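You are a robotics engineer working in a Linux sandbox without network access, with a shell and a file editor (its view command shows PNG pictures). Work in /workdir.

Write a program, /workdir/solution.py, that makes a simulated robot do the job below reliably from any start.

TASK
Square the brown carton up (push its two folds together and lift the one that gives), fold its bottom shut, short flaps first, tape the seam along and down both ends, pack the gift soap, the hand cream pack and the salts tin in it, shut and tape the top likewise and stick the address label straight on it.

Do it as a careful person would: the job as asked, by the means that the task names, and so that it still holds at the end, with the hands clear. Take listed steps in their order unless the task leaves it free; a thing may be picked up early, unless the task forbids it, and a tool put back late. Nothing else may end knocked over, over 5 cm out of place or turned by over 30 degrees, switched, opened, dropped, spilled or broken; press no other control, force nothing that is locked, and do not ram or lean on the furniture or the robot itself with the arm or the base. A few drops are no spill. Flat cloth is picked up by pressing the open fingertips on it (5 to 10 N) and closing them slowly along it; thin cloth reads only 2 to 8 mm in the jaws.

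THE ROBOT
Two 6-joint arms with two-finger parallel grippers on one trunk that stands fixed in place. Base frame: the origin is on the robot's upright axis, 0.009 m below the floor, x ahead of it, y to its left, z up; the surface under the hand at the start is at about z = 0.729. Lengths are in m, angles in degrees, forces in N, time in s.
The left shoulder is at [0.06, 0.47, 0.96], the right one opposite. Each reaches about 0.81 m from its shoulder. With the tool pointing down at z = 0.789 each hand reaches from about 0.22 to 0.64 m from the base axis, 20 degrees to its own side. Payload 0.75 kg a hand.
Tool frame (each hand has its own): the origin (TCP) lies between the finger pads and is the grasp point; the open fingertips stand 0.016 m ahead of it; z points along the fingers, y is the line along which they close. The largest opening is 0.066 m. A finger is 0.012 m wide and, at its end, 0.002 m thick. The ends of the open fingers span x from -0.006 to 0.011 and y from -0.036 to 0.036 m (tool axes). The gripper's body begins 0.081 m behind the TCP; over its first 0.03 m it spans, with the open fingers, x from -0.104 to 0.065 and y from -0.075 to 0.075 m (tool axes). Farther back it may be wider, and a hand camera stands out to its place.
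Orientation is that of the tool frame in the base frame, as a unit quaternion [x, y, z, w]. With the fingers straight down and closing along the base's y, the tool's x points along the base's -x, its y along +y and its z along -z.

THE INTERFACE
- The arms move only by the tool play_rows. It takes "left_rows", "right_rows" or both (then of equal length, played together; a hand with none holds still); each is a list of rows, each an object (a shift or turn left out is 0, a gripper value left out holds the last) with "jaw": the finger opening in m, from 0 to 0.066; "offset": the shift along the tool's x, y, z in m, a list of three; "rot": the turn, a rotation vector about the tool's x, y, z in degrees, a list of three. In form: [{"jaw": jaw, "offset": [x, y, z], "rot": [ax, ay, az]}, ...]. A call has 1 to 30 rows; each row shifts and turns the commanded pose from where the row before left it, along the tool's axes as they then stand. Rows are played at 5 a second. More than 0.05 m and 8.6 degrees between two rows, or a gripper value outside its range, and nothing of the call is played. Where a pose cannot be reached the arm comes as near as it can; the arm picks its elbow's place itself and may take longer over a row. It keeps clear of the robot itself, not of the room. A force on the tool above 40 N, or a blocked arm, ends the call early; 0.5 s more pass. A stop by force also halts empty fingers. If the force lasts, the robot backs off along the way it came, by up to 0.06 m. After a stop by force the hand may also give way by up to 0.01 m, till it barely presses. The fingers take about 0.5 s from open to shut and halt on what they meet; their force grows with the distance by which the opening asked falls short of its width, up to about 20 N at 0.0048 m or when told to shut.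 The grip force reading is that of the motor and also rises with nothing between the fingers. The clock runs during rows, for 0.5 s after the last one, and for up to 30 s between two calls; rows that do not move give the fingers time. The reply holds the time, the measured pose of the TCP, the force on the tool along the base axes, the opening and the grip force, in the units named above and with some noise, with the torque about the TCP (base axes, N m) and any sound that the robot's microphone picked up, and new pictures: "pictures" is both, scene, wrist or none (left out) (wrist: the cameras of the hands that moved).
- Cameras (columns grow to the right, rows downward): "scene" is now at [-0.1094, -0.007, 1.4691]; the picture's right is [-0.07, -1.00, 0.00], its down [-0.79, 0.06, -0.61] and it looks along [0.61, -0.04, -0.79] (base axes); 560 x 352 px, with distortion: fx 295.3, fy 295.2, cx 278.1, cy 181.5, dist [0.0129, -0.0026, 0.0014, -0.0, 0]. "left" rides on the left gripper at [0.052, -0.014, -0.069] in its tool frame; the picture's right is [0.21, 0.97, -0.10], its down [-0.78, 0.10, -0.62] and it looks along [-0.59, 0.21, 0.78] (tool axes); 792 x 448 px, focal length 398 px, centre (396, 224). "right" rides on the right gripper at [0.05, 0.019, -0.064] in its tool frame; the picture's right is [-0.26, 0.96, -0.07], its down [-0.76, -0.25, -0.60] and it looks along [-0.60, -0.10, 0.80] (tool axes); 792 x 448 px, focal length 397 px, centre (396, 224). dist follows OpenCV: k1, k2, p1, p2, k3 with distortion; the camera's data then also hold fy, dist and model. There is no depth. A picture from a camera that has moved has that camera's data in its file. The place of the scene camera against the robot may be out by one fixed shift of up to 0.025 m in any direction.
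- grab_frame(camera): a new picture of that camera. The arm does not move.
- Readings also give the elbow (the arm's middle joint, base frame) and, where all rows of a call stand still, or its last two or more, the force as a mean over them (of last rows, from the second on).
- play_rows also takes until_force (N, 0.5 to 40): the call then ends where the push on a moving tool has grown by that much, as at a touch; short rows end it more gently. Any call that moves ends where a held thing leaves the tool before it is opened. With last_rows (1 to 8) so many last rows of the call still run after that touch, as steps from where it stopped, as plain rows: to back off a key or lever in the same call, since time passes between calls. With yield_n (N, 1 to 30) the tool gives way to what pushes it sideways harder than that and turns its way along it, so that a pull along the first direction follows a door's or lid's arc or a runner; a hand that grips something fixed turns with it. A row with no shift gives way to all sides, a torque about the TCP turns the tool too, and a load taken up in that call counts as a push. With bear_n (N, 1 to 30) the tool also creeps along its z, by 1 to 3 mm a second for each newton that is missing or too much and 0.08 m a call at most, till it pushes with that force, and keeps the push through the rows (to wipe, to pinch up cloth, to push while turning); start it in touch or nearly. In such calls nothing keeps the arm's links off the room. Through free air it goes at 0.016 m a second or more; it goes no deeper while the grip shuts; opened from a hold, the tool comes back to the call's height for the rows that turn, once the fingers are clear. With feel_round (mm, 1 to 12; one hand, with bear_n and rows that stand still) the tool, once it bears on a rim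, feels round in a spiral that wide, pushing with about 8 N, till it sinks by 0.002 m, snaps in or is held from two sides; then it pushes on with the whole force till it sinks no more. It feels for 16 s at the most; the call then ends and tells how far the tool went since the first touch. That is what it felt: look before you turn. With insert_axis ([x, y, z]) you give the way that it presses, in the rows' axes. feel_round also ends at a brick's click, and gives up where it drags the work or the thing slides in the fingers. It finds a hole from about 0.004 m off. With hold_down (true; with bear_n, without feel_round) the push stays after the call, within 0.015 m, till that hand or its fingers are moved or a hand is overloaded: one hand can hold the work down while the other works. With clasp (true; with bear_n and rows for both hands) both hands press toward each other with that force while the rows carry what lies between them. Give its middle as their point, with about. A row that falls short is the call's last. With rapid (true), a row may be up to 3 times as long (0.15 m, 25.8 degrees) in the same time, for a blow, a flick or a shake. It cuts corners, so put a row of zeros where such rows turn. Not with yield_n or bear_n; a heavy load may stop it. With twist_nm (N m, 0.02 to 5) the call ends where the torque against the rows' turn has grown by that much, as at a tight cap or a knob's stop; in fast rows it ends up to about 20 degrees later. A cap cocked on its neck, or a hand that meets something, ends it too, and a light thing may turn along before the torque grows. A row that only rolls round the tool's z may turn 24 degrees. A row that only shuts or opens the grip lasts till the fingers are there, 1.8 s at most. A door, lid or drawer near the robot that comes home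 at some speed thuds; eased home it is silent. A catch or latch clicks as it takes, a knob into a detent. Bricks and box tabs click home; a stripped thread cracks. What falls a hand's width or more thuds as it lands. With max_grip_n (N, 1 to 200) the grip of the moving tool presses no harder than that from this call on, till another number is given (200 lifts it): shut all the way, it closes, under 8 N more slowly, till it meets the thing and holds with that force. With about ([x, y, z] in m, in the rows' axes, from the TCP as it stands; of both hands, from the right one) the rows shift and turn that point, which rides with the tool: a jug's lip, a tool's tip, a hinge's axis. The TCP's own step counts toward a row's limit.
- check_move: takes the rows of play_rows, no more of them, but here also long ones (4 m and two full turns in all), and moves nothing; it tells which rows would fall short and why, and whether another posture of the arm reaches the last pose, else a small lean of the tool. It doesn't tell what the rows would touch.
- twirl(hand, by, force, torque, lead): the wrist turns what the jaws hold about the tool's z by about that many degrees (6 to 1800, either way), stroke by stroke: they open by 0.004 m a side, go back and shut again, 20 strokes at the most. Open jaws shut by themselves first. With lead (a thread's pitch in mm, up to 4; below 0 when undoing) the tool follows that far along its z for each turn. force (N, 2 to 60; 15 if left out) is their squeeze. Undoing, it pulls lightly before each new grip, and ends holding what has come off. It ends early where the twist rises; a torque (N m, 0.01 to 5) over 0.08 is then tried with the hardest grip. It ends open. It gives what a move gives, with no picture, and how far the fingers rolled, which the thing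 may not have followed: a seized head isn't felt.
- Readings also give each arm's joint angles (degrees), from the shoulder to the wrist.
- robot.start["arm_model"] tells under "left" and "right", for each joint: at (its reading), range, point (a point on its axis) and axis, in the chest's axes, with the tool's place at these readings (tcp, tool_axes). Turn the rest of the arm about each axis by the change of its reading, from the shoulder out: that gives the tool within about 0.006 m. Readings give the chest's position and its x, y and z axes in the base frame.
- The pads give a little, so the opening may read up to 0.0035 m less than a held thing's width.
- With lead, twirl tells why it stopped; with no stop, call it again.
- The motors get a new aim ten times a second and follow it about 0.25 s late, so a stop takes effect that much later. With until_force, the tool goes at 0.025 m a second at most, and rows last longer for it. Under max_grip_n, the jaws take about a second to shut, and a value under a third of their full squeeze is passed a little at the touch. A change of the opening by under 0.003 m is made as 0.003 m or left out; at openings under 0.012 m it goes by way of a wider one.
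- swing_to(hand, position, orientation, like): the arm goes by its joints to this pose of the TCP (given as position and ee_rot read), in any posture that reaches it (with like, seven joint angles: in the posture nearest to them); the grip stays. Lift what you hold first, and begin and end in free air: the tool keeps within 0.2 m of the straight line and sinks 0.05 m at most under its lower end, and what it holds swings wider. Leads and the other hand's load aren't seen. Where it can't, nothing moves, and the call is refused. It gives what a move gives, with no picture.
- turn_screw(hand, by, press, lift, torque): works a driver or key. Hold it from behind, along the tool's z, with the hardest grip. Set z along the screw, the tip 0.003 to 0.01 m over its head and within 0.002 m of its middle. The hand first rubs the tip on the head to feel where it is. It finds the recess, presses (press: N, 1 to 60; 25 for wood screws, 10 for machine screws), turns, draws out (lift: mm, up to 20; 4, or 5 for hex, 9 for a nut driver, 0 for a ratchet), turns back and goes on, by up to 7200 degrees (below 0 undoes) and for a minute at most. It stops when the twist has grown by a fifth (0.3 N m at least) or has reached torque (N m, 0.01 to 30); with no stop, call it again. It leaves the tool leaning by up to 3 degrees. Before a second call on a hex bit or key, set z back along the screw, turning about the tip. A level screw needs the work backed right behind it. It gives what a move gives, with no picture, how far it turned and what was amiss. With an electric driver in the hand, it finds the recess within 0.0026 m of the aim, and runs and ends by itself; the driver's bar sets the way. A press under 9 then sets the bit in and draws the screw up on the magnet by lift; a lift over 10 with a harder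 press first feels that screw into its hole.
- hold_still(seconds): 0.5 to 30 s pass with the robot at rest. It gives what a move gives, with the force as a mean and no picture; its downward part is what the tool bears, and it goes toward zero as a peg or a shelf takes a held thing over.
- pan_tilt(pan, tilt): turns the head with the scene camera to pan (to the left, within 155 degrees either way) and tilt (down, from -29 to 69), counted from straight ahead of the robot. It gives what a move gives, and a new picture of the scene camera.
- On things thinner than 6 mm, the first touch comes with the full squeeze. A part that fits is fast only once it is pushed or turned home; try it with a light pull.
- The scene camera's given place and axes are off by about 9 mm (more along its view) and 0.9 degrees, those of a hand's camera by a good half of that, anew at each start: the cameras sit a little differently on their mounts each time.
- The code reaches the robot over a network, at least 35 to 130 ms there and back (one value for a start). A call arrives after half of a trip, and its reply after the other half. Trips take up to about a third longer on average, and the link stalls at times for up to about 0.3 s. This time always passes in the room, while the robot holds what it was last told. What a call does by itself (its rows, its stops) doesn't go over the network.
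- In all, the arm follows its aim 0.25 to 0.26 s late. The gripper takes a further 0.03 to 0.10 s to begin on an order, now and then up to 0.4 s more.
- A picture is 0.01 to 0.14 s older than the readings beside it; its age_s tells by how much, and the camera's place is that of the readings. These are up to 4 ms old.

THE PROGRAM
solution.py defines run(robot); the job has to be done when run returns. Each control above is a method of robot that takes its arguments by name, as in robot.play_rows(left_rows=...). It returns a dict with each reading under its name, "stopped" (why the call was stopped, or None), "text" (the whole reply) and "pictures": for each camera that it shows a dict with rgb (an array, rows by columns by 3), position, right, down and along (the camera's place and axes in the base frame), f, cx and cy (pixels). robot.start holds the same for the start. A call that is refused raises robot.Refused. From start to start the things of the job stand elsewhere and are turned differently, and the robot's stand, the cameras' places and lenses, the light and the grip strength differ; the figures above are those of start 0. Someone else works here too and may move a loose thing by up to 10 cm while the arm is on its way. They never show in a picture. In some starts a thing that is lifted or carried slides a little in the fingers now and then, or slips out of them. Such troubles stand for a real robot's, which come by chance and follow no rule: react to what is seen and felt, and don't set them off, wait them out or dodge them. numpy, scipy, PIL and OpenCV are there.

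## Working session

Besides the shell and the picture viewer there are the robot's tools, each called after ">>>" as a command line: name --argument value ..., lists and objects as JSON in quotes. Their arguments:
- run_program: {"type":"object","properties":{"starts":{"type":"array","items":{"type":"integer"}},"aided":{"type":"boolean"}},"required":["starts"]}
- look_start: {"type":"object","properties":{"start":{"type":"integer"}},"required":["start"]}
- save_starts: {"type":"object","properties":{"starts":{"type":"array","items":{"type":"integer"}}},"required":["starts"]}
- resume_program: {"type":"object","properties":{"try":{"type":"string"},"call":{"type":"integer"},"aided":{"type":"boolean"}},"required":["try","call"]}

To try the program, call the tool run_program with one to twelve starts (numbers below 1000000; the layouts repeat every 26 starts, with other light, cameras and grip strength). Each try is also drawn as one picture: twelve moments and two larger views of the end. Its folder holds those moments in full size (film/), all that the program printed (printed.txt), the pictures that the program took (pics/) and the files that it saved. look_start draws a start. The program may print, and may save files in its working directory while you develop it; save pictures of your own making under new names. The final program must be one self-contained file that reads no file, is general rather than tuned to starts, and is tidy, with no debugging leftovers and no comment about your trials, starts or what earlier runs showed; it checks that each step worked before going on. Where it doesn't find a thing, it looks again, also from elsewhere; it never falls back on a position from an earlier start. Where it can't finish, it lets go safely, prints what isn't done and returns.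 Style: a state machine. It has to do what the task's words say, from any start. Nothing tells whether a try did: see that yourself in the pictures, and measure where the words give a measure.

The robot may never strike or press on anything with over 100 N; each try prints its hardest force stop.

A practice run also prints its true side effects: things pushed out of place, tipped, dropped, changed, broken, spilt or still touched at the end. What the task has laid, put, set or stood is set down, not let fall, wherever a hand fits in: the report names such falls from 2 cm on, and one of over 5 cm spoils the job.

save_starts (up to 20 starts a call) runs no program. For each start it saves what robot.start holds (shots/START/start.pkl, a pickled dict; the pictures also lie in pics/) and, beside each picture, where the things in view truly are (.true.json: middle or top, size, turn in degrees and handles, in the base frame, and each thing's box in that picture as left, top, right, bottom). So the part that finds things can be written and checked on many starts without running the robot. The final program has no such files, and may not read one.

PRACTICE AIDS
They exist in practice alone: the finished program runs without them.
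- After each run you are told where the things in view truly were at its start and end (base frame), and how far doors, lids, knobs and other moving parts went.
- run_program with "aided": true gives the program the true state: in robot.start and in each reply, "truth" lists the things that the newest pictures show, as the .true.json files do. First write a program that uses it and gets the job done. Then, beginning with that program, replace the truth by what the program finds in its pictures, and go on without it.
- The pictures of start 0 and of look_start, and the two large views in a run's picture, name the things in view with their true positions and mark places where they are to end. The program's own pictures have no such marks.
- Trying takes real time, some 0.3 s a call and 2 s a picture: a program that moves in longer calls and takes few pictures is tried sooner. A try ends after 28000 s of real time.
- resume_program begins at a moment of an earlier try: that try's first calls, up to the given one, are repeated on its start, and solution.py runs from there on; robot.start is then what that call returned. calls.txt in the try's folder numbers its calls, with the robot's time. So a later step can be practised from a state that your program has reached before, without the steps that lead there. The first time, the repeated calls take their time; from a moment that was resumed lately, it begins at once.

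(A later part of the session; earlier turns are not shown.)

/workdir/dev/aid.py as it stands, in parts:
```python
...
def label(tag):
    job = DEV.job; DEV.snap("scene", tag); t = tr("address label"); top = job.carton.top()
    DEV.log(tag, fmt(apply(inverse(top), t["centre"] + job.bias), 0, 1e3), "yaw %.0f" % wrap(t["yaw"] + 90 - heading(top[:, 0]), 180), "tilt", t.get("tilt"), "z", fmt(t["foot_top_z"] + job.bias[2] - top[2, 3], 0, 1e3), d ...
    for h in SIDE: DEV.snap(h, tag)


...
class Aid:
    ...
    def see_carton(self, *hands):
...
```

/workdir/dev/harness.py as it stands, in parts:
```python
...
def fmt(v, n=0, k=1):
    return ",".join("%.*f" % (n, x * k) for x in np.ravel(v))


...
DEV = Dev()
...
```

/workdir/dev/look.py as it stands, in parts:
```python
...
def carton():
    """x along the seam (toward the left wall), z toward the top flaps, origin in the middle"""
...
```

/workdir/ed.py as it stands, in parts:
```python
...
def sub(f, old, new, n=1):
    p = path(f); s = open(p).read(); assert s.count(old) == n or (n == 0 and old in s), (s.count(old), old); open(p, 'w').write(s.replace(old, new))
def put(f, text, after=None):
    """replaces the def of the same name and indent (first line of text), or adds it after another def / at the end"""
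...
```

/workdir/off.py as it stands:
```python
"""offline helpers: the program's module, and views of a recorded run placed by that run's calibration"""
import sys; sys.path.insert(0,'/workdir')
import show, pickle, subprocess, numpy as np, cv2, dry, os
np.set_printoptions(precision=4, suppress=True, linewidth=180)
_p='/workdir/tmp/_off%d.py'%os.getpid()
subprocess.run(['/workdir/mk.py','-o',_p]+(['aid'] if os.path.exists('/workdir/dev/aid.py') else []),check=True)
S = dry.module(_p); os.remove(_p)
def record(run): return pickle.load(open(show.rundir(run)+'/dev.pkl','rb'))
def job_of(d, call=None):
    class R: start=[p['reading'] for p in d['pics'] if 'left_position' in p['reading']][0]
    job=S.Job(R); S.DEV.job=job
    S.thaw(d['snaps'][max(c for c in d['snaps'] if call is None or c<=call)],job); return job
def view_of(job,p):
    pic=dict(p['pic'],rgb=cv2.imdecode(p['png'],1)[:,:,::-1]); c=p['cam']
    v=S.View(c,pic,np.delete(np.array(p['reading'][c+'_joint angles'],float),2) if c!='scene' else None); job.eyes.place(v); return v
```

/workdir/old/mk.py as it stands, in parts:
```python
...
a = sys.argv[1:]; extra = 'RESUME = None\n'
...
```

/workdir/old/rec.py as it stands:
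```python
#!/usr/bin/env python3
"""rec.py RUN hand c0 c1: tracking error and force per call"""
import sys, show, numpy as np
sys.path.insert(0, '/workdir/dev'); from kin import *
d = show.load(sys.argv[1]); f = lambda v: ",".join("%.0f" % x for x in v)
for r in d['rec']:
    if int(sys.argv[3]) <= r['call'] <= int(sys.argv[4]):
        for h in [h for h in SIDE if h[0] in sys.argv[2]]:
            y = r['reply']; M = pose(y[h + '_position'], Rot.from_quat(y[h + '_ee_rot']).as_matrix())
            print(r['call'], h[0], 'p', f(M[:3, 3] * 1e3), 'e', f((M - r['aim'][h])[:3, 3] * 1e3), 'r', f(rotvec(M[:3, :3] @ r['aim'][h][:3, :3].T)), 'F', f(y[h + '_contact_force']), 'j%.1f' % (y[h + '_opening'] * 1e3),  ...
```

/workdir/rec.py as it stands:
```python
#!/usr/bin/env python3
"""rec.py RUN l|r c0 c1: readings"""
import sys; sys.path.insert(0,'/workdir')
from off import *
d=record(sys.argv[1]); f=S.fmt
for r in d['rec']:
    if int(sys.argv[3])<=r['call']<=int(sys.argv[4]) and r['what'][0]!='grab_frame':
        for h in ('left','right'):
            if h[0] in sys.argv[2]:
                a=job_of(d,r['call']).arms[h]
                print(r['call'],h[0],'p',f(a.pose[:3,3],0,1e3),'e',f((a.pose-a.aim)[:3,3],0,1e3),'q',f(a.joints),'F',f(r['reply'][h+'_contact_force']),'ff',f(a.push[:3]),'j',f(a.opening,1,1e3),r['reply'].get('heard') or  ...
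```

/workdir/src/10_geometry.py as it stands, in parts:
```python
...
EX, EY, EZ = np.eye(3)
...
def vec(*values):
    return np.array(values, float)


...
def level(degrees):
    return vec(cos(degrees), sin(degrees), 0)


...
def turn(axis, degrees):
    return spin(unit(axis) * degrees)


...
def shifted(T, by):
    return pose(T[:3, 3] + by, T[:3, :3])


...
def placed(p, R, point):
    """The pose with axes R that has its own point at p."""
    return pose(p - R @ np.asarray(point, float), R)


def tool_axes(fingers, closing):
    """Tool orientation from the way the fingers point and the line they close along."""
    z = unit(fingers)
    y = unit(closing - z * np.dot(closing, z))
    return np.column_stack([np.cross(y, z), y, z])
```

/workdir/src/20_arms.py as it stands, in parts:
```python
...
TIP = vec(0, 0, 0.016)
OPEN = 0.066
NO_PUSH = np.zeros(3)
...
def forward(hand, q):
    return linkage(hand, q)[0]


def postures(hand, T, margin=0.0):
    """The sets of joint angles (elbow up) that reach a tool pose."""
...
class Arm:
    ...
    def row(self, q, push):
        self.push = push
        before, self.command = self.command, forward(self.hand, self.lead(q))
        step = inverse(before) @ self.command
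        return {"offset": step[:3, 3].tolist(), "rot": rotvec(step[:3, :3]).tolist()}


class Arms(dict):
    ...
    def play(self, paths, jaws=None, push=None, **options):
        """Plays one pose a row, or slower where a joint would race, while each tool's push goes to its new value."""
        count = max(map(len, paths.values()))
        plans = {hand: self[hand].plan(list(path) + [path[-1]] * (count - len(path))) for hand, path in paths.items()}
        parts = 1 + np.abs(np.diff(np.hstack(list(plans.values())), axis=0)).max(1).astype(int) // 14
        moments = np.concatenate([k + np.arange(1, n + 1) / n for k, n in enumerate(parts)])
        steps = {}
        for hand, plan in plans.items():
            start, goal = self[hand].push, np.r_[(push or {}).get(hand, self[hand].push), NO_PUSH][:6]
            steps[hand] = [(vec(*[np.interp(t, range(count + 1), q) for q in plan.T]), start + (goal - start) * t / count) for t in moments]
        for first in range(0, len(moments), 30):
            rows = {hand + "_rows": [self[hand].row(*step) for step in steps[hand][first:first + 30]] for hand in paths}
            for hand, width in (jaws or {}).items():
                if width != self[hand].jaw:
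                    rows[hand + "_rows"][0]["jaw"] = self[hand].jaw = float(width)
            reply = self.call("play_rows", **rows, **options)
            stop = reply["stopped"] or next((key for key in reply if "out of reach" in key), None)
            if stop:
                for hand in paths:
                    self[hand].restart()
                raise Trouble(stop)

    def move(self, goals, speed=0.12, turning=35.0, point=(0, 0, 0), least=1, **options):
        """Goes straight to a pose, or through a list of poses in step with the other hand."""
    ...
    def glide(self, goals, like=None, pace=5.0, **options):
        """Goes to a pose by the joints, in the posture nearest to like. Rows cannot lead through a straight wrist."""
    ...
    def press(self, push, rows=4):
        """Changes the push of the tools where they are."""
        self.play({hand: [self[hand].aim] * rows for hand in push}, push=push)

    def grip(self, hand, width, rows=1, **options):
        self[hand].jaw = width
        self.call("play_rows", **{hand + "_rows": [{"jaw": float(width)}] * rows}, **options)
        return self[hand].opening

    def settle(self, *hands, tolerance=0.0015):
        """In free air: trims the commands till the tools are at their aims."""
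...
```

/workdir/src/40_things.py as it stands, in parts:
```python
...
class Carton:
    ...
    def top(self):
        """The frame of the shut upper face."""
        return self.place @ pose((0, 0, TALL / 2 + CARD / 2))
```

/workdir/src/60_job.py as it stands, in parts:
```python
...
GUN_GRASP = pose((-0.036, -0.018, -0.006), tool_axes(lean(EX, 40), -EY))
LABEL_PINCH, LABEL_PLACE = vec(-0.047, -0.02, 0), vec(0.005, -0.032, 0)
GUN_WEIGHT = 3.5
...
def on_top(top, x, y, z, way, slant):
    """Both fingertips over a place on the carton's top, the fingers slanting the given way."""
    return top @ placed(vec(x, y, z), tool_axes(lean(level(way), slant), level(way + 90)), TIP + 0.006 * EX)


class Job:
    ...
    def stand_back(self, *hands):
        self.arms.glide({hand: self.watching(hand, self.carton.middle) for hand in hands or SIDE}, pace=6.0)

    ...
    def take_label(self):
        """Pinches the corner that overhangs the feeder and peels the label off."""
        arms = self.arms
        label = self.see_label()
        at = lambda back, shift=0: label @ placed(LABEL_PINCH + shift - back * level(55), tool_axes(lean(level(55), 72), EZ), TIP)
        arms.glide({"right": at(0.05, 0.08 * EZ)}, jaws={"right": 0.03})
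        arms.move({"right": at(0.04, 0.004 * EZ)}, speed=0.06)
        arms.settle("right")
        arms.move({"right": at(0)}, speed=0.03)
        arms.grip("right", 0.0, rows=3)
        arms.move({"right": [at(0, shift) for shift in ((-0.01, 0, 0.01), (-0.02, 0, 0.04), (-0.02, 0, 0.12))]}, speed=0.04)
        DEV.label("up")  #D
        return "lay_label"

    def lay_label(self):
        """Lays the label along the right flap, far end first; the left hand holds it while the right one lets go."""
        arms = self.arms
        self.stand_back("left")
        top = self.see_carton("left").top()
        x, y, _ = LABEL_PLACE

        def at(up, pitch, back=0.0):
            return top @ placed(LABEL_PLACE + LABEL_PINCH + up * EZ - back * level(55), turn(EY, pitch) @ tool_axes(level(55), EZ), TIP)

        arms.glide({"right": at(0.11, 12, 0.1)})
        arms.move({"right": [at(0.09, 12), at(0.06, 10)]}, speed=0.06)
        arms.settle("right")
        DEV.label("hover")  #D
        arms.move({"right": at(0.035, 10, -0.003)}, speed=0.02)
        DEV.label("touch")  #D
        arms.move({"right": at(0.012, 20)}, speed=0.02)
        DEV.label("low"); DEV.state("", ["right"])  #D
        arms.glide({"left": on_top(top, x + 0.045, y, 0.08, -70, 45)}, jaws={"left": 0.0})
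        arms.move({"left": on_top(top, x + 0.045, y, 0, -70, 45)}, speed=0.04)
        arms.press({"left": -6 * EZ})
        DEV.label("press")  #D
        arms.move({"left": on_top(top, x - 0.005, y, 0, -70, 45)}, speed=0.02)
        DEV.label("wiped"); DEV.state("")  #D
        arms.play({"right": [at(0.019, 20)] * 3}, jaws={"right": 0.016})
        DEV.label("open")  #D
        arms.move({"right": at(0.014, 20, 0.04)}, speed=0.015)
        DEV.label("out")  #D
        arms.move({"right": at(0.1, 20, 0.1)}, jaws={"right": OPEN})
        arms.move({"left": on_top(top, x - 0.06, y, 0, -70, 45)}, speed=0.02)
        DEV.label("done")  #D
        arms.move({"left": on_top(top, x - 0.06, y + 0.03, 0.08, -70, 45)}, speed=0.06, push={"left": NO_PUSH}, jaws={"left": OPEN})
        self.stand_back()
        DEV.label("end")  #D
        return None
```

```bash
cd /workdir && ./py - <<'E'
from ed import *
sub(20,"""        parts = 1 + np.abs(np.diff(np.hstack(list(plans.values())), axis=0)).max(1).astype(int) // 14
""","""        parts = 1 + np.max([self[hand].haste(plan) for hand, plan in plans.items()], axis=0).astype(int)
""")
put(20,'''
    def haste(self, plan):
        """Each step of a plan as a share of the longest that is played in one row."""
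        tools = Rotation.from_matrix([forward(self.hand, q)[:3, :3] for q in plan])
        return np.maximum(np.abs(np.diff(plan, axis=0)).max(1) / 14, np.degrees((tools[:-1].inv() * tools[1:]).magnitude()) / 7.1)
''',after='plan')
E
./mk.py -r 68 take_label --dry aid
```

```text
resume runs/068_start1 526
dry  582 None
```

>>> resume_program --try "runs/068_start1" --call 526 --aided true

```text
start 1: the program ran to its end; ended at 868 s after 16 calls; force stops 0; side effects: parcel label is still touched; picture: runs/071_start1/film.png
truly, at the start (base frame, m): brown carton middle [0.419, 0.038, 0.722], turned -95.0 degrees; gift soap middle [0.273, 0.364, 0.741], turned 58.0 degrees; brown carton inside top [0.375, 0.042, 0.799], turned -95.0 degrees; hand cream pack middle [0.344, 0.342, 0.744], turned -108.0 degrees; salts tin middle [0.418, 0.321, 0.748], turned 140.0 degrees; address label middle [0.447, -0.451, 0.804], turned -88.0 degrees; order tray middle [0.355, 0.344, 0.726], turned -114.0 degrees; brown carton back bottom flap middle [0.319, -0.104, 0.731], turned to 0.0 degrees (shut 90.0, open 0.0); carton leaflet middle [0.697, 0.323, 0.853], turned -83.0 degrees; brown carton back wall middle [0.407, -0.111, 0.731], turned to 178.0 degrees (shut 90.0, open 0.0); brown carton front bottom flap middle [0.331, 0.045, 0.722], turned to 0.0 degrees (shut 90.0, open 0.0); brown carton left bottom flap middle [0.338, 0.08, 0.729], turned to 0.0 degrees (shut 90.0, open 0.0); brown carton left wall middle [0.422, 0.073, 0.729], turned to 2.0 degrees (shut 90.0, open 0.0); brown carton left top flap middle [0.507, 0.066, 0.729], turned to 0.0 degrees (shut 90.0, open 0.0); brown carton back top flap middle [0.496, -0.118, 0.731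], turned to 0.0 degrees (shut 90.0, open 0.0); brown carton front top flap middle [0.508, 0.031, 0.722], turned to 0.0 degrees (shut 90.0, open 0.0)
truly, at the end (base frame, m): brown carton middle [0.426, 0.056, 0.773], turned -25.0 degrees; address label middle [0.185, -0.391, 0.791], turned 91.0 degrees; tape board middle [0.44, -0.381, 0.724], turned -88.0 degrees; label feeder middle [0.473, -0.45, 0.766], turned -88.0 degrees; red tape gun middle [0.446, -0.306, 0.757], turned -3.0 degrees; order tray middle [0.355, 0.344, 0.726], turned -114.0 degrees; brown carton left top flap middle [0.33, 0.018, 0.82], turned to 90.0 degrees (shut 90.0, open 0.0); brown carton front top flap middle [0.41, 0.022, 0.823], turned to 90.3 degrees (shut 90.0, open 0.0); brown carton left wall middle [0.295, 0.033, 0.773], turned to 87.4 degrees (shut 90.0, open 0.0); brown carton back wall middle [0.366, -0.085, 0.773], turned to 92.6 degrees (shut 90.0, open 0.0); brown carton back top flap middle [0.382, -0.051, 0.823], turned to 90.3 degrees (shut 90.0, open 0.0)
truly, parts that move: brown carton back bottom flap turns from 90 (shut) to 0 (open) degrees: 0 at the start, 0 to 90 on the way, 90 at the end; brown carton back wall turns from 90 (shut) to 0 (open) degrees: 178 at the start, 92.6 to 178 on the way, 92.6 at the end; brown carton front bottom flap turns from 90 (shut) to 0 (open) degrees: 0 at the start, 0 to 0 on the way, 0 at the end; brown carton left bottom flap turns from 90 (shut) to 0 (open) degrees: 0 at the start, 0 to 0 on the way, 0 at the end; brown carton left wall turns from 90 (shut) to 0 (open) degrees: 2 at the start, 2 to 87.4 on the way, 87.4 at the end; brown carton left top flap turns from 90 (shut) to 0 (open) degrees: 0 at the start, 0 to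 90 on the way, 90 at the end; brown carton back top flap turns from 90 (shut) to 0 (open) degrees: 0 at the start, 0 to 90.3 on the way, 90.3 at the end; brown carton front top flap turns from 90 (shut) to 0 (open) degrees: 0 at the start, 0 to 90.3 on the way, 90.3 at the end
ERR
```

```bash
cd /workdir && ./lg l 170 && ./show.py l -t lay_label: --cam scene -c 3 -s 0.6 --crop 190,90,340,190
```

```text
526 == take_label t=838
532 settle r p 371,-519,814 e -0.1,0.0,-0.6 r 0,-0,-0 F 5,-5,-10 j30.1
536 up 213,-385,74 yaw 33 tilt 35 z 41,108 396,-15,773 y-26 
538 == lay_label t=859
541 seen 396,-15,775 y-26 t0 a87 FLNR 90,90,90,90
542 TROUBLE lay_label:1082 glide:325 play:300 Trouble('right hand out of reach, approached as far as the arm can')
```

View /workdir/tmp/a.png

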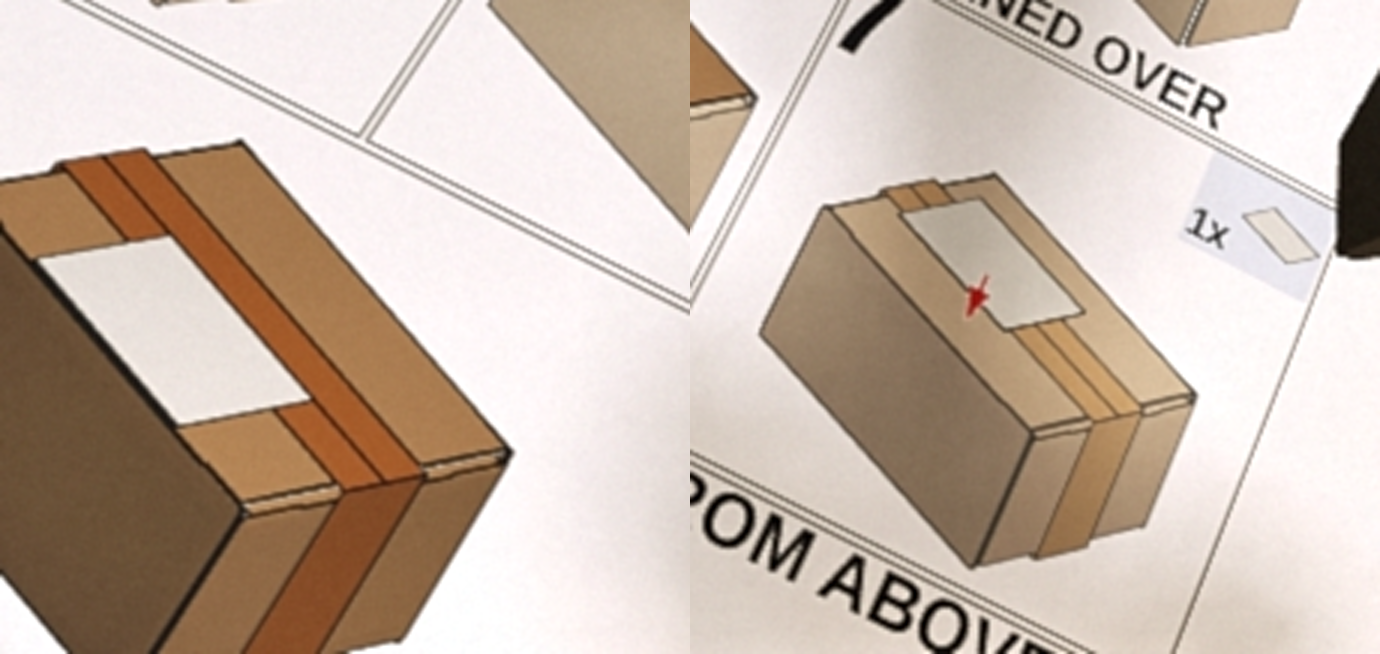

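```bash
cd /workdir && ./rec.py 71 r 527 542 | cut -c1-200; ./py - <<'E'
from off import *
d=record('71'); job=job_of(d,541); top=job.carton.top(); a=job.arms['right']; print(S.fmt(a.aim_joints))
def at(up,pitch,back=0,way=55): return top @ S.placed(S.LABEL_PLACE + S.LABEL_PINCH + up * S.EZ - back * S.level(way), S.turn(S.EY, pitch) @ S.tool_axes(S.level(way), S.EZ), S.TIP)
for p in ((0.11,12,0.1),(0.09,12),(0.035,10),(0.012,20),(0.014,20,0.04),(0.1,20,0.1)):
    T=at(*p); print(p,S.fmt(T[:3,3],3),S.fmt(T[:3,3]-0.2*T[:3,2],3),[S.fmt(q) for q in S.postures('right',T)])
E
```

```text
528 r p 258,-476,821 e 0,-2,-2 q -25,15,135,25,66,-62 F -7,4,2 ff 0,0,0 j 30.1  
529 r p 366,-529,889 e 1,-2,-2 q -47,21,132,69,80,-64 F -5,5,4 ff 0,0,0 j 30.1  
530 r p 371,-520,812 e 1,-1,-3 q -45,36,130,74,75,-76 F -4,3,6 ff 0,0,0 j 30.1  
531 r p 372,-520,812 e 1,-1,-3 q -45,36,130,74,75,-76 F 0,-1,-6 ff 0,0,0 j 30.1  
532 r p 371,-519,814 e -0,0,-1 q -45,36,131,74,75,-77 F 5,-5,-10 ff 0,0,0 j 30.1  
533 r p 392,-486,811 e -0,-1,0 q -38,36,132,82,73,-78 F 2,-3,5 ff 0,0,0 j 30.1  
534 r p 392,-488,812 e -1,-3,1 q -38,36,132,82,74,-79 F -1,-4,6 ff 0,0,0 j 0.2  
535 r p 372,-486,930 e -0,-0,-1 q -40,10,137,74,79,-57 F -1,1,-8 ff 0,0,0 j 0.0  
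539 r p 372,-486,930 e -0,0,-0 q -40,10,137,74,79,-57 F -0,1,-8 ff 0,0,0 j 0.0  
542 r p 192,-426,843 e -89,29,-15 q 2,13,137,12,76,-73 F 1,1,4 ff 0,0,0 j 0.0  
-40,10,137,74,78,-57
(0.11, 12, 0.1) 0.235,-0.100,0.939 0.063,-0.200,0.963 ['89,16,138,-115,71,-104', '89,16,138,65,-71,76']
(0.09, 12) 0.322,-0.051,0.919 0.150,-0.151,0.943 ['74,26,125,-129,63,-103', '74,26,125,51,-63,77']
(0.035, 10) 0.322,-0.051,0.863 0.149,-0.150,0.883 ['74,37,123,-132,70,-97', '74,37,123,48,-70,83']
(0.012, 20) 0.322,-0.051,0.842 0.154,-0.153,0.881 ['73,37,123,-133,64,-88', '73,37,123,47,-64,92']
(0.014, 20, 0.04) 0.287,-0.071,0.844 0.119,-0.172,0.883 ['79,35,129,-129,68,-86', '79,35,129,51,-68,94']
(0.1, 20, 0.1) 0.235,-0.101,0.930 0.067,-0.202,0.969 ['88,14,139,-115,65,-98', '88,14,139,65,-65,82']
```

```bash
cd /workdir && ./py - <<'E'
from ed import *
sub(60,"level(55)","LABEL_WAY",0)
sub(60,"LABEL_PINCH, LABEL_PLACE = vec(-0.047, -0.02, 0), vec(0.005, -0.032, 0)","LABEL_PINCH, LABEL_WAY, LABEL_PLACE = vec(-0.047, -0.02, 0), level(66), vec(0.005, -0.032, 0)\nLEVEL_POSTURE = vec(0, 20, 130, -30, -75, 90)")
sub(60,'''arms.glide({"right": at(0.05, 0.08 * EZ)}, jaws''','''arms.glide({"right": at(0.05, 0.08 * EZ)}, like={"right": LEVEL_POSTURE}, jaws''')
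sub(60,'''arms.glide({"right": at(0.11, 12, 0.1)})''','''arms.glide({"right": at(0.13, 12, 0.06)}, like={"right": LEVEL_POSTURE})''')
E
./mk.py -r 68 take_label --dry aid
```

```text
resume runs/068_start1 526
dry  582 None
```

>>> resume_program --try "runs/068_start1" --call 526 --aided true

```text
start 1: the program ran to its end; ended at 894 s after 46 calls; force stops 0; side effects: parcel label is still touched; picture: runs/072_start1/film.png
truly, at the start (base frame, m): brown carton middle [0.419, 0.038, 0.722], turned -95.0 degrees; gift soap middle [0.273, 0.364, 0.741], turned 58.0 degrees; brown carton inside top [0.375, 0.042, 0.799], turned -95.0 degrees; hand cream pack middle [0.344, 0.342, 0.744], turned -108.0 degrees; salts tin middle [0.418, 0.321, 0.748], turned 140.0 degrees; address label middle [0.447, -0.451, 0.804], turned -88.0 degrees; order tray middle [0.355, 0.344, 0.726], turned -114.0 degrees; brown carton back bottom flap middle [0.319, -0.104, 0.731], turned to 0.0 degrees (shut 90.0, open 0.0); carton leaflet middle [0.697, 0.323, 0.853], turned -83.0 degrees; brown carton back wall middle [0.407, -0.111, 0.731], turned to 178.0 degrees (shut 90.0, open 0.0); brown carton front bottom flap middle [0.331, 0.045, 0.722], turned to 0.0 degrees (shut 90.0, open 0.0); brown carton left bottom flap middle [0.338, 0.08, 0.729], turned to 0.0 degrees (shut 90.0, open 0.0); brown carton left wall middle [0.422, 0.073, 0.729], turned to 2.0 degrees (shut 90.0, open 0.0); brown carton left top flap middle [0.507, 0.066, 0.729], turned to 0.0 degrees (shut 90.0, open 0.0); brown carton back top flap middle [0.496, -0.118, 0.731], turned to 0.0 degrees (shut 90.0, open 0.0); brown carton front top flap middle [0.508, 0.031, 0.722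], turned to 0.0 degrees (shut 90.0, open 0.0)
truly, at the end (base frame, m): address label middle [0.38, -0.041, 0.829], turned -115.0 degrees; brown carton back top flap middle [0.381, -0.049, 0.823], turned to 90.2 degrees (shut 90.0, open 0.0); brown carton front top flap middle [0.408, 0.023, 0.823], turned to 90.2 degrees (shut 90.0, open 0.0); brown carton left top flap middle [0.329, 0.02, 0.82], turned to 89.9 degrees (shut 90.0, open 0.0); brown carton back wall middle [0.364, -0.084, 0.773], turned to 92.6 degrees (shut 90.0, open 0.0); brown carton left wall middle [0.293, 0.035, 0.773], turned to 87.4 degrees (shut 90.0, open 0.0); brown carton right wall middle [0.495, -0.061, 0.773], turned to 87.4 degrees (shut 90.0, open 0.0); red tape gun middle [0.446, -0.306, 0.757], turned -3.0 degrees; tape board middle [0.44, -0.381, 0.724], turned -88.0 degrees; order tray middle [0.355, 0.344, 0.726], turned -114.0 degrees; label feeder middle [0.473, -0.45, 0.766], turned -88.0 degrees; cedar block middle [0.792, 0.033, 0.731], turned 118.0 degrees
truly, parts that move: brown carton back bottom flap turns from 90 (shut) to 0 (open) degrees: 0 at the start, 0 to 90 on the way, 90 at the end; brown carton back wall turns from 90 (shut) to 0 (open) degrees: 178 at the start, 92.6 to 178 on the way, 92.6 at the end; brown carton front bottom flap turns from 90 (shut) to 0 (open) degrees: 0 at the start, 0 to 0 on the way, 0 at the end; brown carton left bottom flap turns from 90 (shut) to 0 (open) degrees: 0 at the start, 0 to 0 on the way, 0 at the end; brown carton left wall turns from 90 (shut) to 0 (open) degrees: 2 at the start, 2 to 87.4 on the way, 87.4 at the end; brown carton left top flap turns from 90 (shut) to 0 (open) degrees: 0 at the start, 0 to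 90 on the way, 89.9 at the end; brown carton back top flap turns from 90 (shut) to 0 (open) degrees: 0 at the start, 0 to 90.3 on the way, 90.2 at the end; brown carton front top flap turns from 90 (shut) to 0 (open) degrees: 0 at the start, 0 to 90.3 on the way, 90.2 at the end
ERR
```

```bash
cd /workdir && ./lg l 170 && rm tmp/a.png; ./show.py l -t lay_label: --cam scene -c 3 -s 0.6 --crop 190,100,340,200
```

```text
526 == take_label t=838
530 settle r p 380,-524,815 e -0.2,-0.1,0.2 r -0,0,-0 F -6,4,6 j30.1
534 up 214,-388,77 yaw 31 tilt 34 z 46,109 396,-15,773 y-26 
536 == lay_label t=852
539 seen 396,-15,775 y-26 t0 a87 FLNR 90,90,90,90
542 settle r p 323,-54,889 e -0.3,-0.2,0.8 r 0,0,0 F -4,-6,8 j0.0
543 hover -4,-35,38 yaw 3 tilt 29 z 11,65 396,-15,773 y-26 
547 touch -0,-29,20 yaw 2 tilt 22 z -0,40 396,-15,773 y-26 
551 low 1,-32,9 yaw 1 tilt 5 z -0,18 396,-15,773 y-25 
553  r p 323,-55,841 e -0.4,-0.8,-0.4 r -0,0,-0 F -1,-0,5 j0.0
557 press 1,-32,9 yaw -0 tilt 6 z -0,18 396,-15,773 y-25 
561 wiped -2,-32,8 yaw 1 tilt 3 z -0,16 394,-14,773 y-25 
563  l p 384,-36,845 e 1.6,0.1,2.6 r -0,-1,-1 F 10,-9,2 j0.0
563  r p 320,-53,839 e -3.3,0.8,-2.3 r -0,0,0 F -2,-0,2 j0.0
565 open -1,-30,9 yaw 1 tilt 0 z -0,19 394,-13,773 y-25 
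569 out -3,-31,4 yaw 1 tilt 0 z -0,8 394,-13,773 y-25 
572 TROUBLE lay_label:1101 move:315 play:300 Trouble('right hand out of reach, approached as far as the arm can')
```

View /workdir/tmp/a.png

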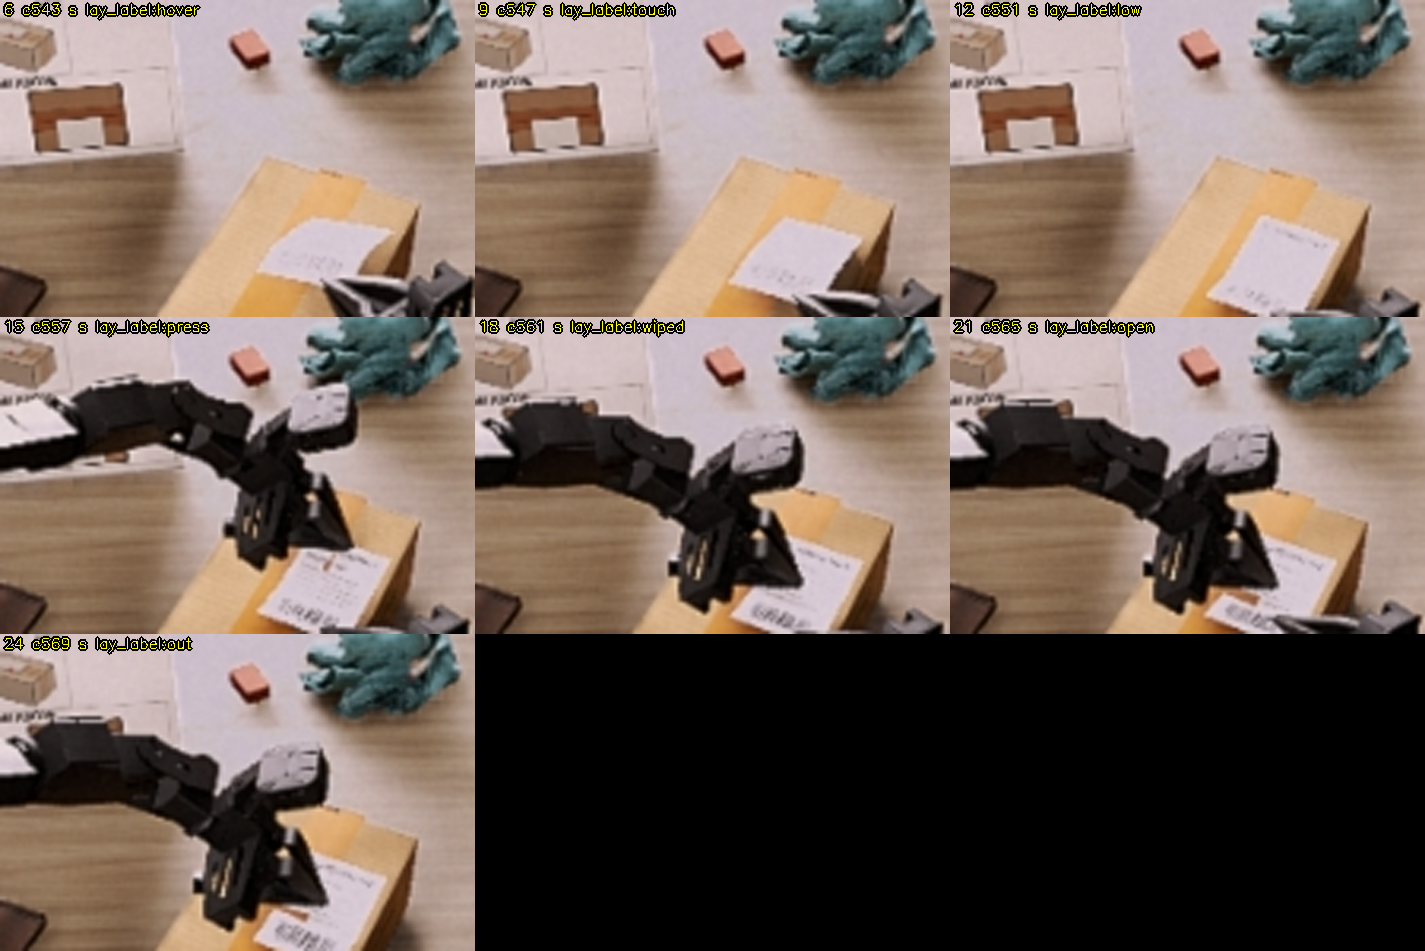

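```bash
cd /workdir && ./rec.py 72 r 566 572 | cut -c1-200; ./py - <<'E'
from ed import *
put(60,'''
    def lay_label(self):
        """Lays the label along the right flap, far end first; the left hand holds it while the right one lets go."""
        arms = self.arms
        self.stand_back("left")
        top = self.see_carton("left").top()
        wiping = lambda *place: on_top(top, *(LABEL_PLACE + place), -70, 45)

        def at(up, pitch, back=0.0):
            return top @ placed(LABEL_PLACE + LABEL_PINCH + up * EZ - back * LABEL_WAY, turn(EY, pitch) @ tool_axes(LABEL_WAY, EZ), TIP)

        arms.glide({"right": at(0.13, 12, 0.04)}, like={"right": LEVEL_POSTURE})
        arms.move({"right": [at(0.09, 12), at(0.06, 10)]}, speed=0.06)
        arms.settle("right")
        DEV.label("hover")  #D
        arms.move({"right": [at(0.035, 10, -0.003), at(0.012, 20)]}, speed=0.02)
        DEV.label("low")  #D
        arms.glide({"left": wiping(0.045, 0, 0.08)}, jaws={"left": 0.0})
        arms.move({"left": wiping(0.045, 0, 0)}, speed=0.04)
        arms.press({"left": -6 * EZ})
        arms.move({"left": wiping(-0.005, 0, 0)}, speed=0.02)
        arms.play({"right": [at(0.019, 20)] * 3}, jaws={"right": 0.016})
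        arms.move({"right": at(0.014, 20, 0.04)}, speed=0.015)
        arms.move({"right": at(0.1, 20, 0.04)}, speed=0.08)
        arms.move({"right": shifted(at(0.14, 20, 0.04), vec(0.08, -0.1, 0))}, jaws={"right": OPEN})
        arms.move({"left": wiping(-0.056, 0, 0)}, speed=0.02)
        DEV.label("done")  #D
        arms.move({"left": [wiping(x, y, 0) for x, y in ((-0.056, 0.025), (0.048, 0.025), (0.048, -0.025), (-0.056, -0.025))]}, speed=0.03)
        arms.move({"left": wiping(-0.056, 0, 0.08)}, speed=0.06, push={"left": NO_PUSH})
        self.stand_back()
        DEV.label("end")  #D
        return None
''')
E
./mk.py -r 68 take_label --dry aid
```

```text
568 r p 294,-80,843 e 1,-0,-0 q 71,36,135,30,-75,104 F 4,6,-10 ff 0,0,0 j 16.0  
572 r p 279,-92,869 e 31,27,-60 q 74,30,140,33,-73,103 F 2,6,-12 ff 0,0,0 j 65.9  
resume runs/068_start1 526
dry  569 None
```

>>> resume_program --try "runs/068_start1" --call 526 --aided true

```text
start 1: the program ran to its end; ended at 918 s after 43 calls; force stops 0; side effects: none; picture: runs/073_start1/film.png
truly, at the start (base frame, m): brown carton middle [0.419, 0.038, 0.722], turned -95.0 degrees; gift soap middle [0.273, 0.364, 0.741], turned 58.0 degrees; brown carton inside top [0.375, 0.042, 0.799], turned -95.0 degrees; hand cream pack middle [0.344, 0.342, 0.744], turned -108.0 degrees; salts tin middle [0.418, 0.321, 0.748], turned 140.0 degrees; address label middle [0.447, -0.451, 0.804], turned -88.0 degrees; order tray middle [0.355, 0.344, 0.726], turned -114.0 degrees; brown carton back bottom flap middle [0.319, -0.104, 0.731], turned to 0.0 degrees (shut 90.0, open 0.0); carton leaflet middle [0.697, 0.323, 0.853], turned -83.0 degrees; brown carton back wall middle [0.407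, -0.111, 0.731], turned to 178.0 degrees (shut 90.0, open 0.0); brown carton front bottom flap middle [0.331, 0.045, 0.722], turned to 0.0 degrees (shut 90.0, open 0.0); brown carton left bottom flap middle [0.338, 0.08, 0.729], turned to 0.0 degrees (shut 90.0, open 0.0); brown carton left wall middle [0.422, 0.073, 0.729], turned to 2.0 degrees (shut 90.0, open 0.0); brown carton left top flap middle [0.507, 0.066, 0.729], turned to 0.0 degrees (shut 90.0, open 0.0); brown carton back top flap middle [0.496, -0.118, 0.731], turned to 0.0 degrees (shut 90.0, open 0.0); brown carton front top flap middle [0.508, 0.031, 0.722], turned to 0.0 degrees (shut 90.0, open 0.0)
truly, at the end (base frame, m): brown carton middle [0.438, 0.036, 0.773], turned -28.0 degrees; address label middle [0.387, -0.06, 0.825], turned -117.0 degrees; order tray middle [0.355, 0.344, 0.726], turned -114.0 degrees; brown carton back top flap middle [0.389, -0.069, 0.823], turned to 90.2 degrees (shut 90.0, open 0.0); red tape gun middle [0.446, -0.306, 0.757], turned -3.0 degrees; brown carton back wall middle [0.371, -0.102, 0.773], turned to 92.6 degrees (shut 90.0, open 0.0); brown carton left top flap middle [0.34, 0.003, 0.82], turned to 89.9 degrees (shut 90.0, open 0.0); tape board middle [0.44, -0.381, 0.724], turned -88.0 degrees; label feeder middle [0.473, -0.45, 0.766], turned -88.0 degrees; brown carton right top flap middle [0.469, -0.069, 0.82], turned to 89.9 degrees (shut 90.0, open 0.0); brown carton front top flap middle [0.42, 0.002, 0.823], turned to 90.2 degrees (shut 90.0, open 0.0); brown carton left wall middle [0.306, 0.019, 0.773], turned to 87.4 degrees (shut 90.0, open 0.0); brown carton right wall middle [0.503, -0.086, 0.773], turned to 87.4 degrees (shut 90.0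, open 0.0); brown carton back bottom flap middle [0.389, -0.069, 0.722], turned to 90.0 degrees (shut 90.0, open 0.0)
truly, parts that move: brown carton back bottom flap turns from 90 (shut) to 0 (open) degrees: 0 at the start, 0 to 90 on the way, 90 at the end; brown carton back wall turns from 90 (shut) to 0 (open) degrees: 178 at the start, 92.6 to 178 on the way, 92.6 at the end; brown carton front bottom flap turns from 90 (shut) to 0 (open) degrees: 0 at the start, 0 to 0 on the way, 0 at the end; brown carton left bottom flap turns from 90 (shut) to 0 (open) degrees: 0 at the start, 0 to 0 on the way, 0 at the end; brown carton left wall turns from 90 (shut) to 0 (open) degrees: 2 at the start, 2 to 87.4 on the way, 87.4 at the end; brown carton left top flap turns from 90 (shut) to 0 (open) degrees: 0 at the start, 0 to 90 on the way, 89.9 at the end; brown carton back top flap turns from 90 (shut) to 0 (open) degrees: 0 at the start, 0 to 90.3 on the way, 90.2 at the end; brown carton front top flap turns from 90 (shut) to 0 (open) degrees: 0 at the start, 0 to 90.3 on the way, 90.2 at the end
```

```bash
cd /workdir && ./lg l 170 && rm tmp/a.png; ./show.py l -t lay_label:end -c 2 -s 0.8 --crop 170,120,340,230
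```

```text
526 == take_label t=838
530 settle r p 380,-524,815 e 0.1,0.1,0.5 r 0,0,0 F -6,4,6 j30.1
534 up 214,-388,78 yaw 31 tilt 34 z 46,110 396,-15,773 y-26 
536 == lay_label t=852
539 seen 396,-15,775 y-26 t0 a87 FLNR 90,90,90,90
542 settle r p 323,-54,889 e -0.5,0.0,1.4 r 0,-0,0 F -3,-6,6 j0.0
543 hover -4,-35,39 yaw 3 tilt 29 z 12,66 396,-15,773 y-26 
547 low 1,-32,9 yaw 1 tilt 5 z -0,19 396,-15,773 y-25 
559 done -10,-30,-0 yaw 1 tilt 0 z -0,1 390,-10,773 y-25 
567 end 12,-45,-0 yaw -1 tilt 0 z -0,1 404,-33,773 y-28 
```

View /workdir/tmp/a.png

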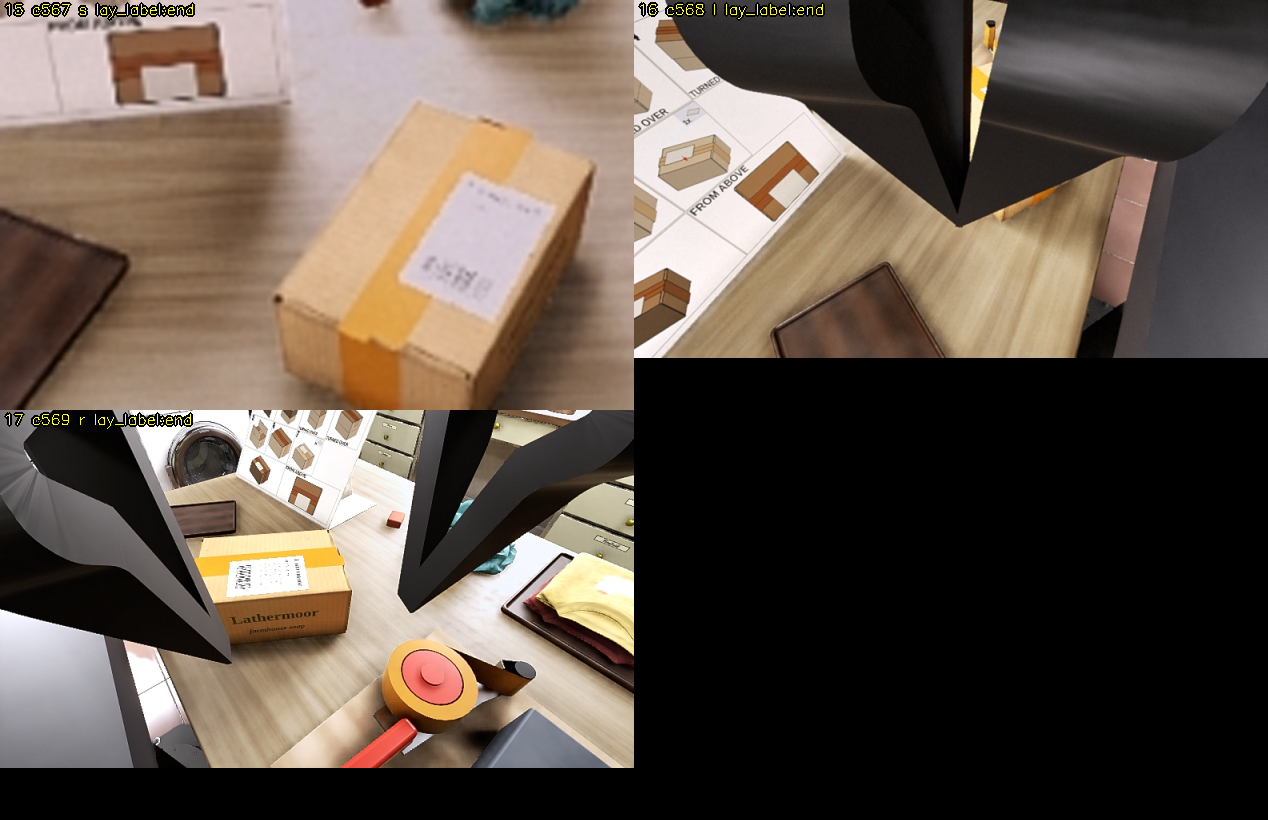

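```bash
cd /workdir && ./py - <<'E'
from ed import *
sub(60,'''        arms.move({"left": [wiping(x, y, 0) for x, y in ((-0.056, 0.025), (0.048, 0.025), (0.048, -0.025), (-0.056, -0.025))]}, speed=0.03)
        arms.move({"left": wiping(-0.056, 0, 0.08)}, speed=0.06, push={"left": NO_PUSH})
''','''        for x, y in itertools.product(np.linspace(-0.05, 0.05, 6), (0.024, -0.024)):
            arms.press({"left": NO_PUSH}, rows=2)
            arms.move({"left": [shifted(arms["left"].aim, 0.008 * EZ), wiping(x, y, 0.008), wiping(x, y, 0.001)]}, speed=0.07, least=2)
            arms.press({"left": -6 * EZ}, rows=3)
        arms.move({"left": shifted(arms["left"].aim, 0.08 * EZ)}, speed=0.06, push={"left": NO_PUSH})
        arms.grip("left", OPEN)
''')
E
./show.py 61:2 -l --cam xx; echo; ./show.py 68 -l --cam xx
```

```text
0 0 scene ; 1 0 right ; 2 0 left ; 3 3 scene calibrate; 4 4 scene calibrate; 5 7 left calibrate; 6 10 left calibrate; 7 13 left calibrate; 8 16 left calibrate; 9 19 left calibrate; 10 22 left calibrate; 11 25 left calibrate; 12 28 left calibrate; 13 31 left calibrate; 14 34 left calibrate; 15 38 right calibrate; 16 41 right calibrate; 17 44 right calibrate; 18 47 right calibrate; 19 50 right calibrate; 20 53 right calibrate; 21 56 right calibrate; 22 59 right calibrate; 23 62 right calibrate; 24 65 right calibrate; 25 67 scene calibrate:; 26 69 left make_room; 27 70 right make_room; 28 71 scene make_room; 29 73 left square_up; 30 74 right square_up; 31 75 scene square_up; 32 83 scene square_up:a2; 33 85 scene square_up:a8; 34 87 scene square_up:a17; 35 89 scene square_up:a26; 36 91 scene square_up:a36; 37 93 scene square_up:a46; 38 95 scene square_up:a60; 39 97 scene square_up:a75; 40 99 scene square_up:a95; 41 101 scene square_up:a100; 42 104 scene square_up:alone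; 43 106 scene square_up:over; 44 109 scene square_up:free; 45 111 left stand_up; 46 112 right stand_up; 47 113 scene stand_up; 48 117 scene stand_up:pinch; 49 123 scene stand_up:stands; 50 126 left fold_short_flaps; 51 127 right fold_short_flaps; 52 128 scene fold_short_flaps; 53 131 scene fold_short_flaps:ready; 54 138 scene fold_short_flaps:folded; 55 146 scene fold_short_flaps:folded; 56 148 scene fold_short_flaps:over; 57 151 scene fold_short_flaps:shorts; 58 153 left fold_long_flaps; 59 154 right fold_long_flaps; 60 155 scene fold_long_flaps; 61 163 scene fold_long_flaps:set; 62 165 left fold_long_flaps; 63 166 right fold_long_flaps; 64 167 scene fold_long_flaps; 65 170 scene fold_long_flaps:ready; 66 177 scene fold_long_flaps:folded; 67 185 scene fold_long_flaps:folded; 68 188 scene hold_shut:left off; 69 191 scene hold_shut:left on; 70 193 scene hold_shut:right off; 71 196 right take_gun; 72 199 right take_gun:shut; 73 202 right take_gun:up; 74 205 left tape; 75 206 scene tape; 76 207 right tape; 77 210 right tape:136,-50,8 f0,0; 78 214 right tape:126,-50,8 f6,-2; 79 216 right tape:126,-8,8 f6,-4; 80 218 right tape:124,17,8 f1,-1; 81 220 right tape:105,17,8 f0,0; 82 222 right tape:100,12,8 f0,7; 83 224 right tape:-5,12,5 f0,7; 84 229 scene tape:aside; 85 230 left tape; 86 231 scene tape; 87 232 right tape; 88 234 right tape:-75,12,57 f0,7; 89 236 right tape:-108,12,57 f0,7; 90 238 right tape:-130,8,57 f0,2; 91 240 right tape:-126,-10,57 f-1,1; 92 242 right tape:-126,-12,57 f-7,0; 93 244 right tape:-126,-55,57 f-7,0; 94 246 right tape:-126,-55,45 f-6,0; 95 248 right tape:-146,-55,38 f0,0; 96 250 scene tape:taped; 97 255 right return_gun:hover; 
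0 371 scene ; 1 373 left fold_short_flaps; 2 374 right fold_short_flaps; 3 375 scene fold_short_flaps; 4 382 scene fold_short_flaps:set; 5 384 left fold_short_flaps; 6 385 right fold_short_flaps; 7 386 scene fold_short_flaps; 8 396 scene fold_short_flaps:folded; 9 404 scene fold_short_flaps:folded; 10 406 scene fold_short_flaps:over; 11 409 scene fold_short_flaps:shorts; 12 411 left fold_long_flaps; 13 412 right fold_long_flaps; 14 413 scene fold_long_flaps; 15 421 scene fold_long_flaps:set; 16 423 left fold_long_flaps; 17 424 right fold_long_flaps; 18 425 scene fold_long_flaps; 19 428 scene fold_long_flaps:ready; 20 435 scene fold_long_flaps:folded; 21 444 scene fold_long_flaps:folded; 22 447 scene hold_shut:left off; 23 450 scene hold_shut:left on; 24 452 scene hold_shut:right off; 25 454 left take_gun; 26 455 right take_gun; 27 456 scene take_gun; 28 458 right take_gun; 29 461 right take_gun:shut; 30 464 right take_gun:up; 31 467 left tape; 32 468 scene tape; 33 469 right tape; 34 472 right tape:136,-50,8 f0,0; 35 477 right tape:126,-50,8 f6,-2; 36 479 right tape:126,-8,8 f6,-4; 37 481 right tape:128,20,8 f0,0; 38 483 right tape:102,19,8 f0,0; 39 488 right tape:102,12,8 f0,7; 40 490 right tape:-5,12,5 f0,7; 41 495 scene tape:aside; 42 496 left tape; 43 497 scene tape; 44 498 right tape; 45 500 right tape:-75,12,57 f0,7; 46 502 right tape:-108,12,57 f0,7; 47 504 right tape:-136,14,57 f0,0; 48 506 right tape:-132,-12,57 f0,0; 49 509 right tape:-126,-12,57 f-7,0; 50 511 right tape:-126,-55,57 f-7,0; 51 513 right tape:-126,-55,45 f-6,0; 52 515 right tape:-146,-55,38 f0,0; 53 517 scene tape:taped; 54 522 right return_gun:hover; 
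```

```bash
cd /workdir && ./show.py 68 12 13 14 25 26 27 31 33 32 42 44 43 -c 3 -s 0.6 --crop 160,90,424,239
```

```text
(no output)
```

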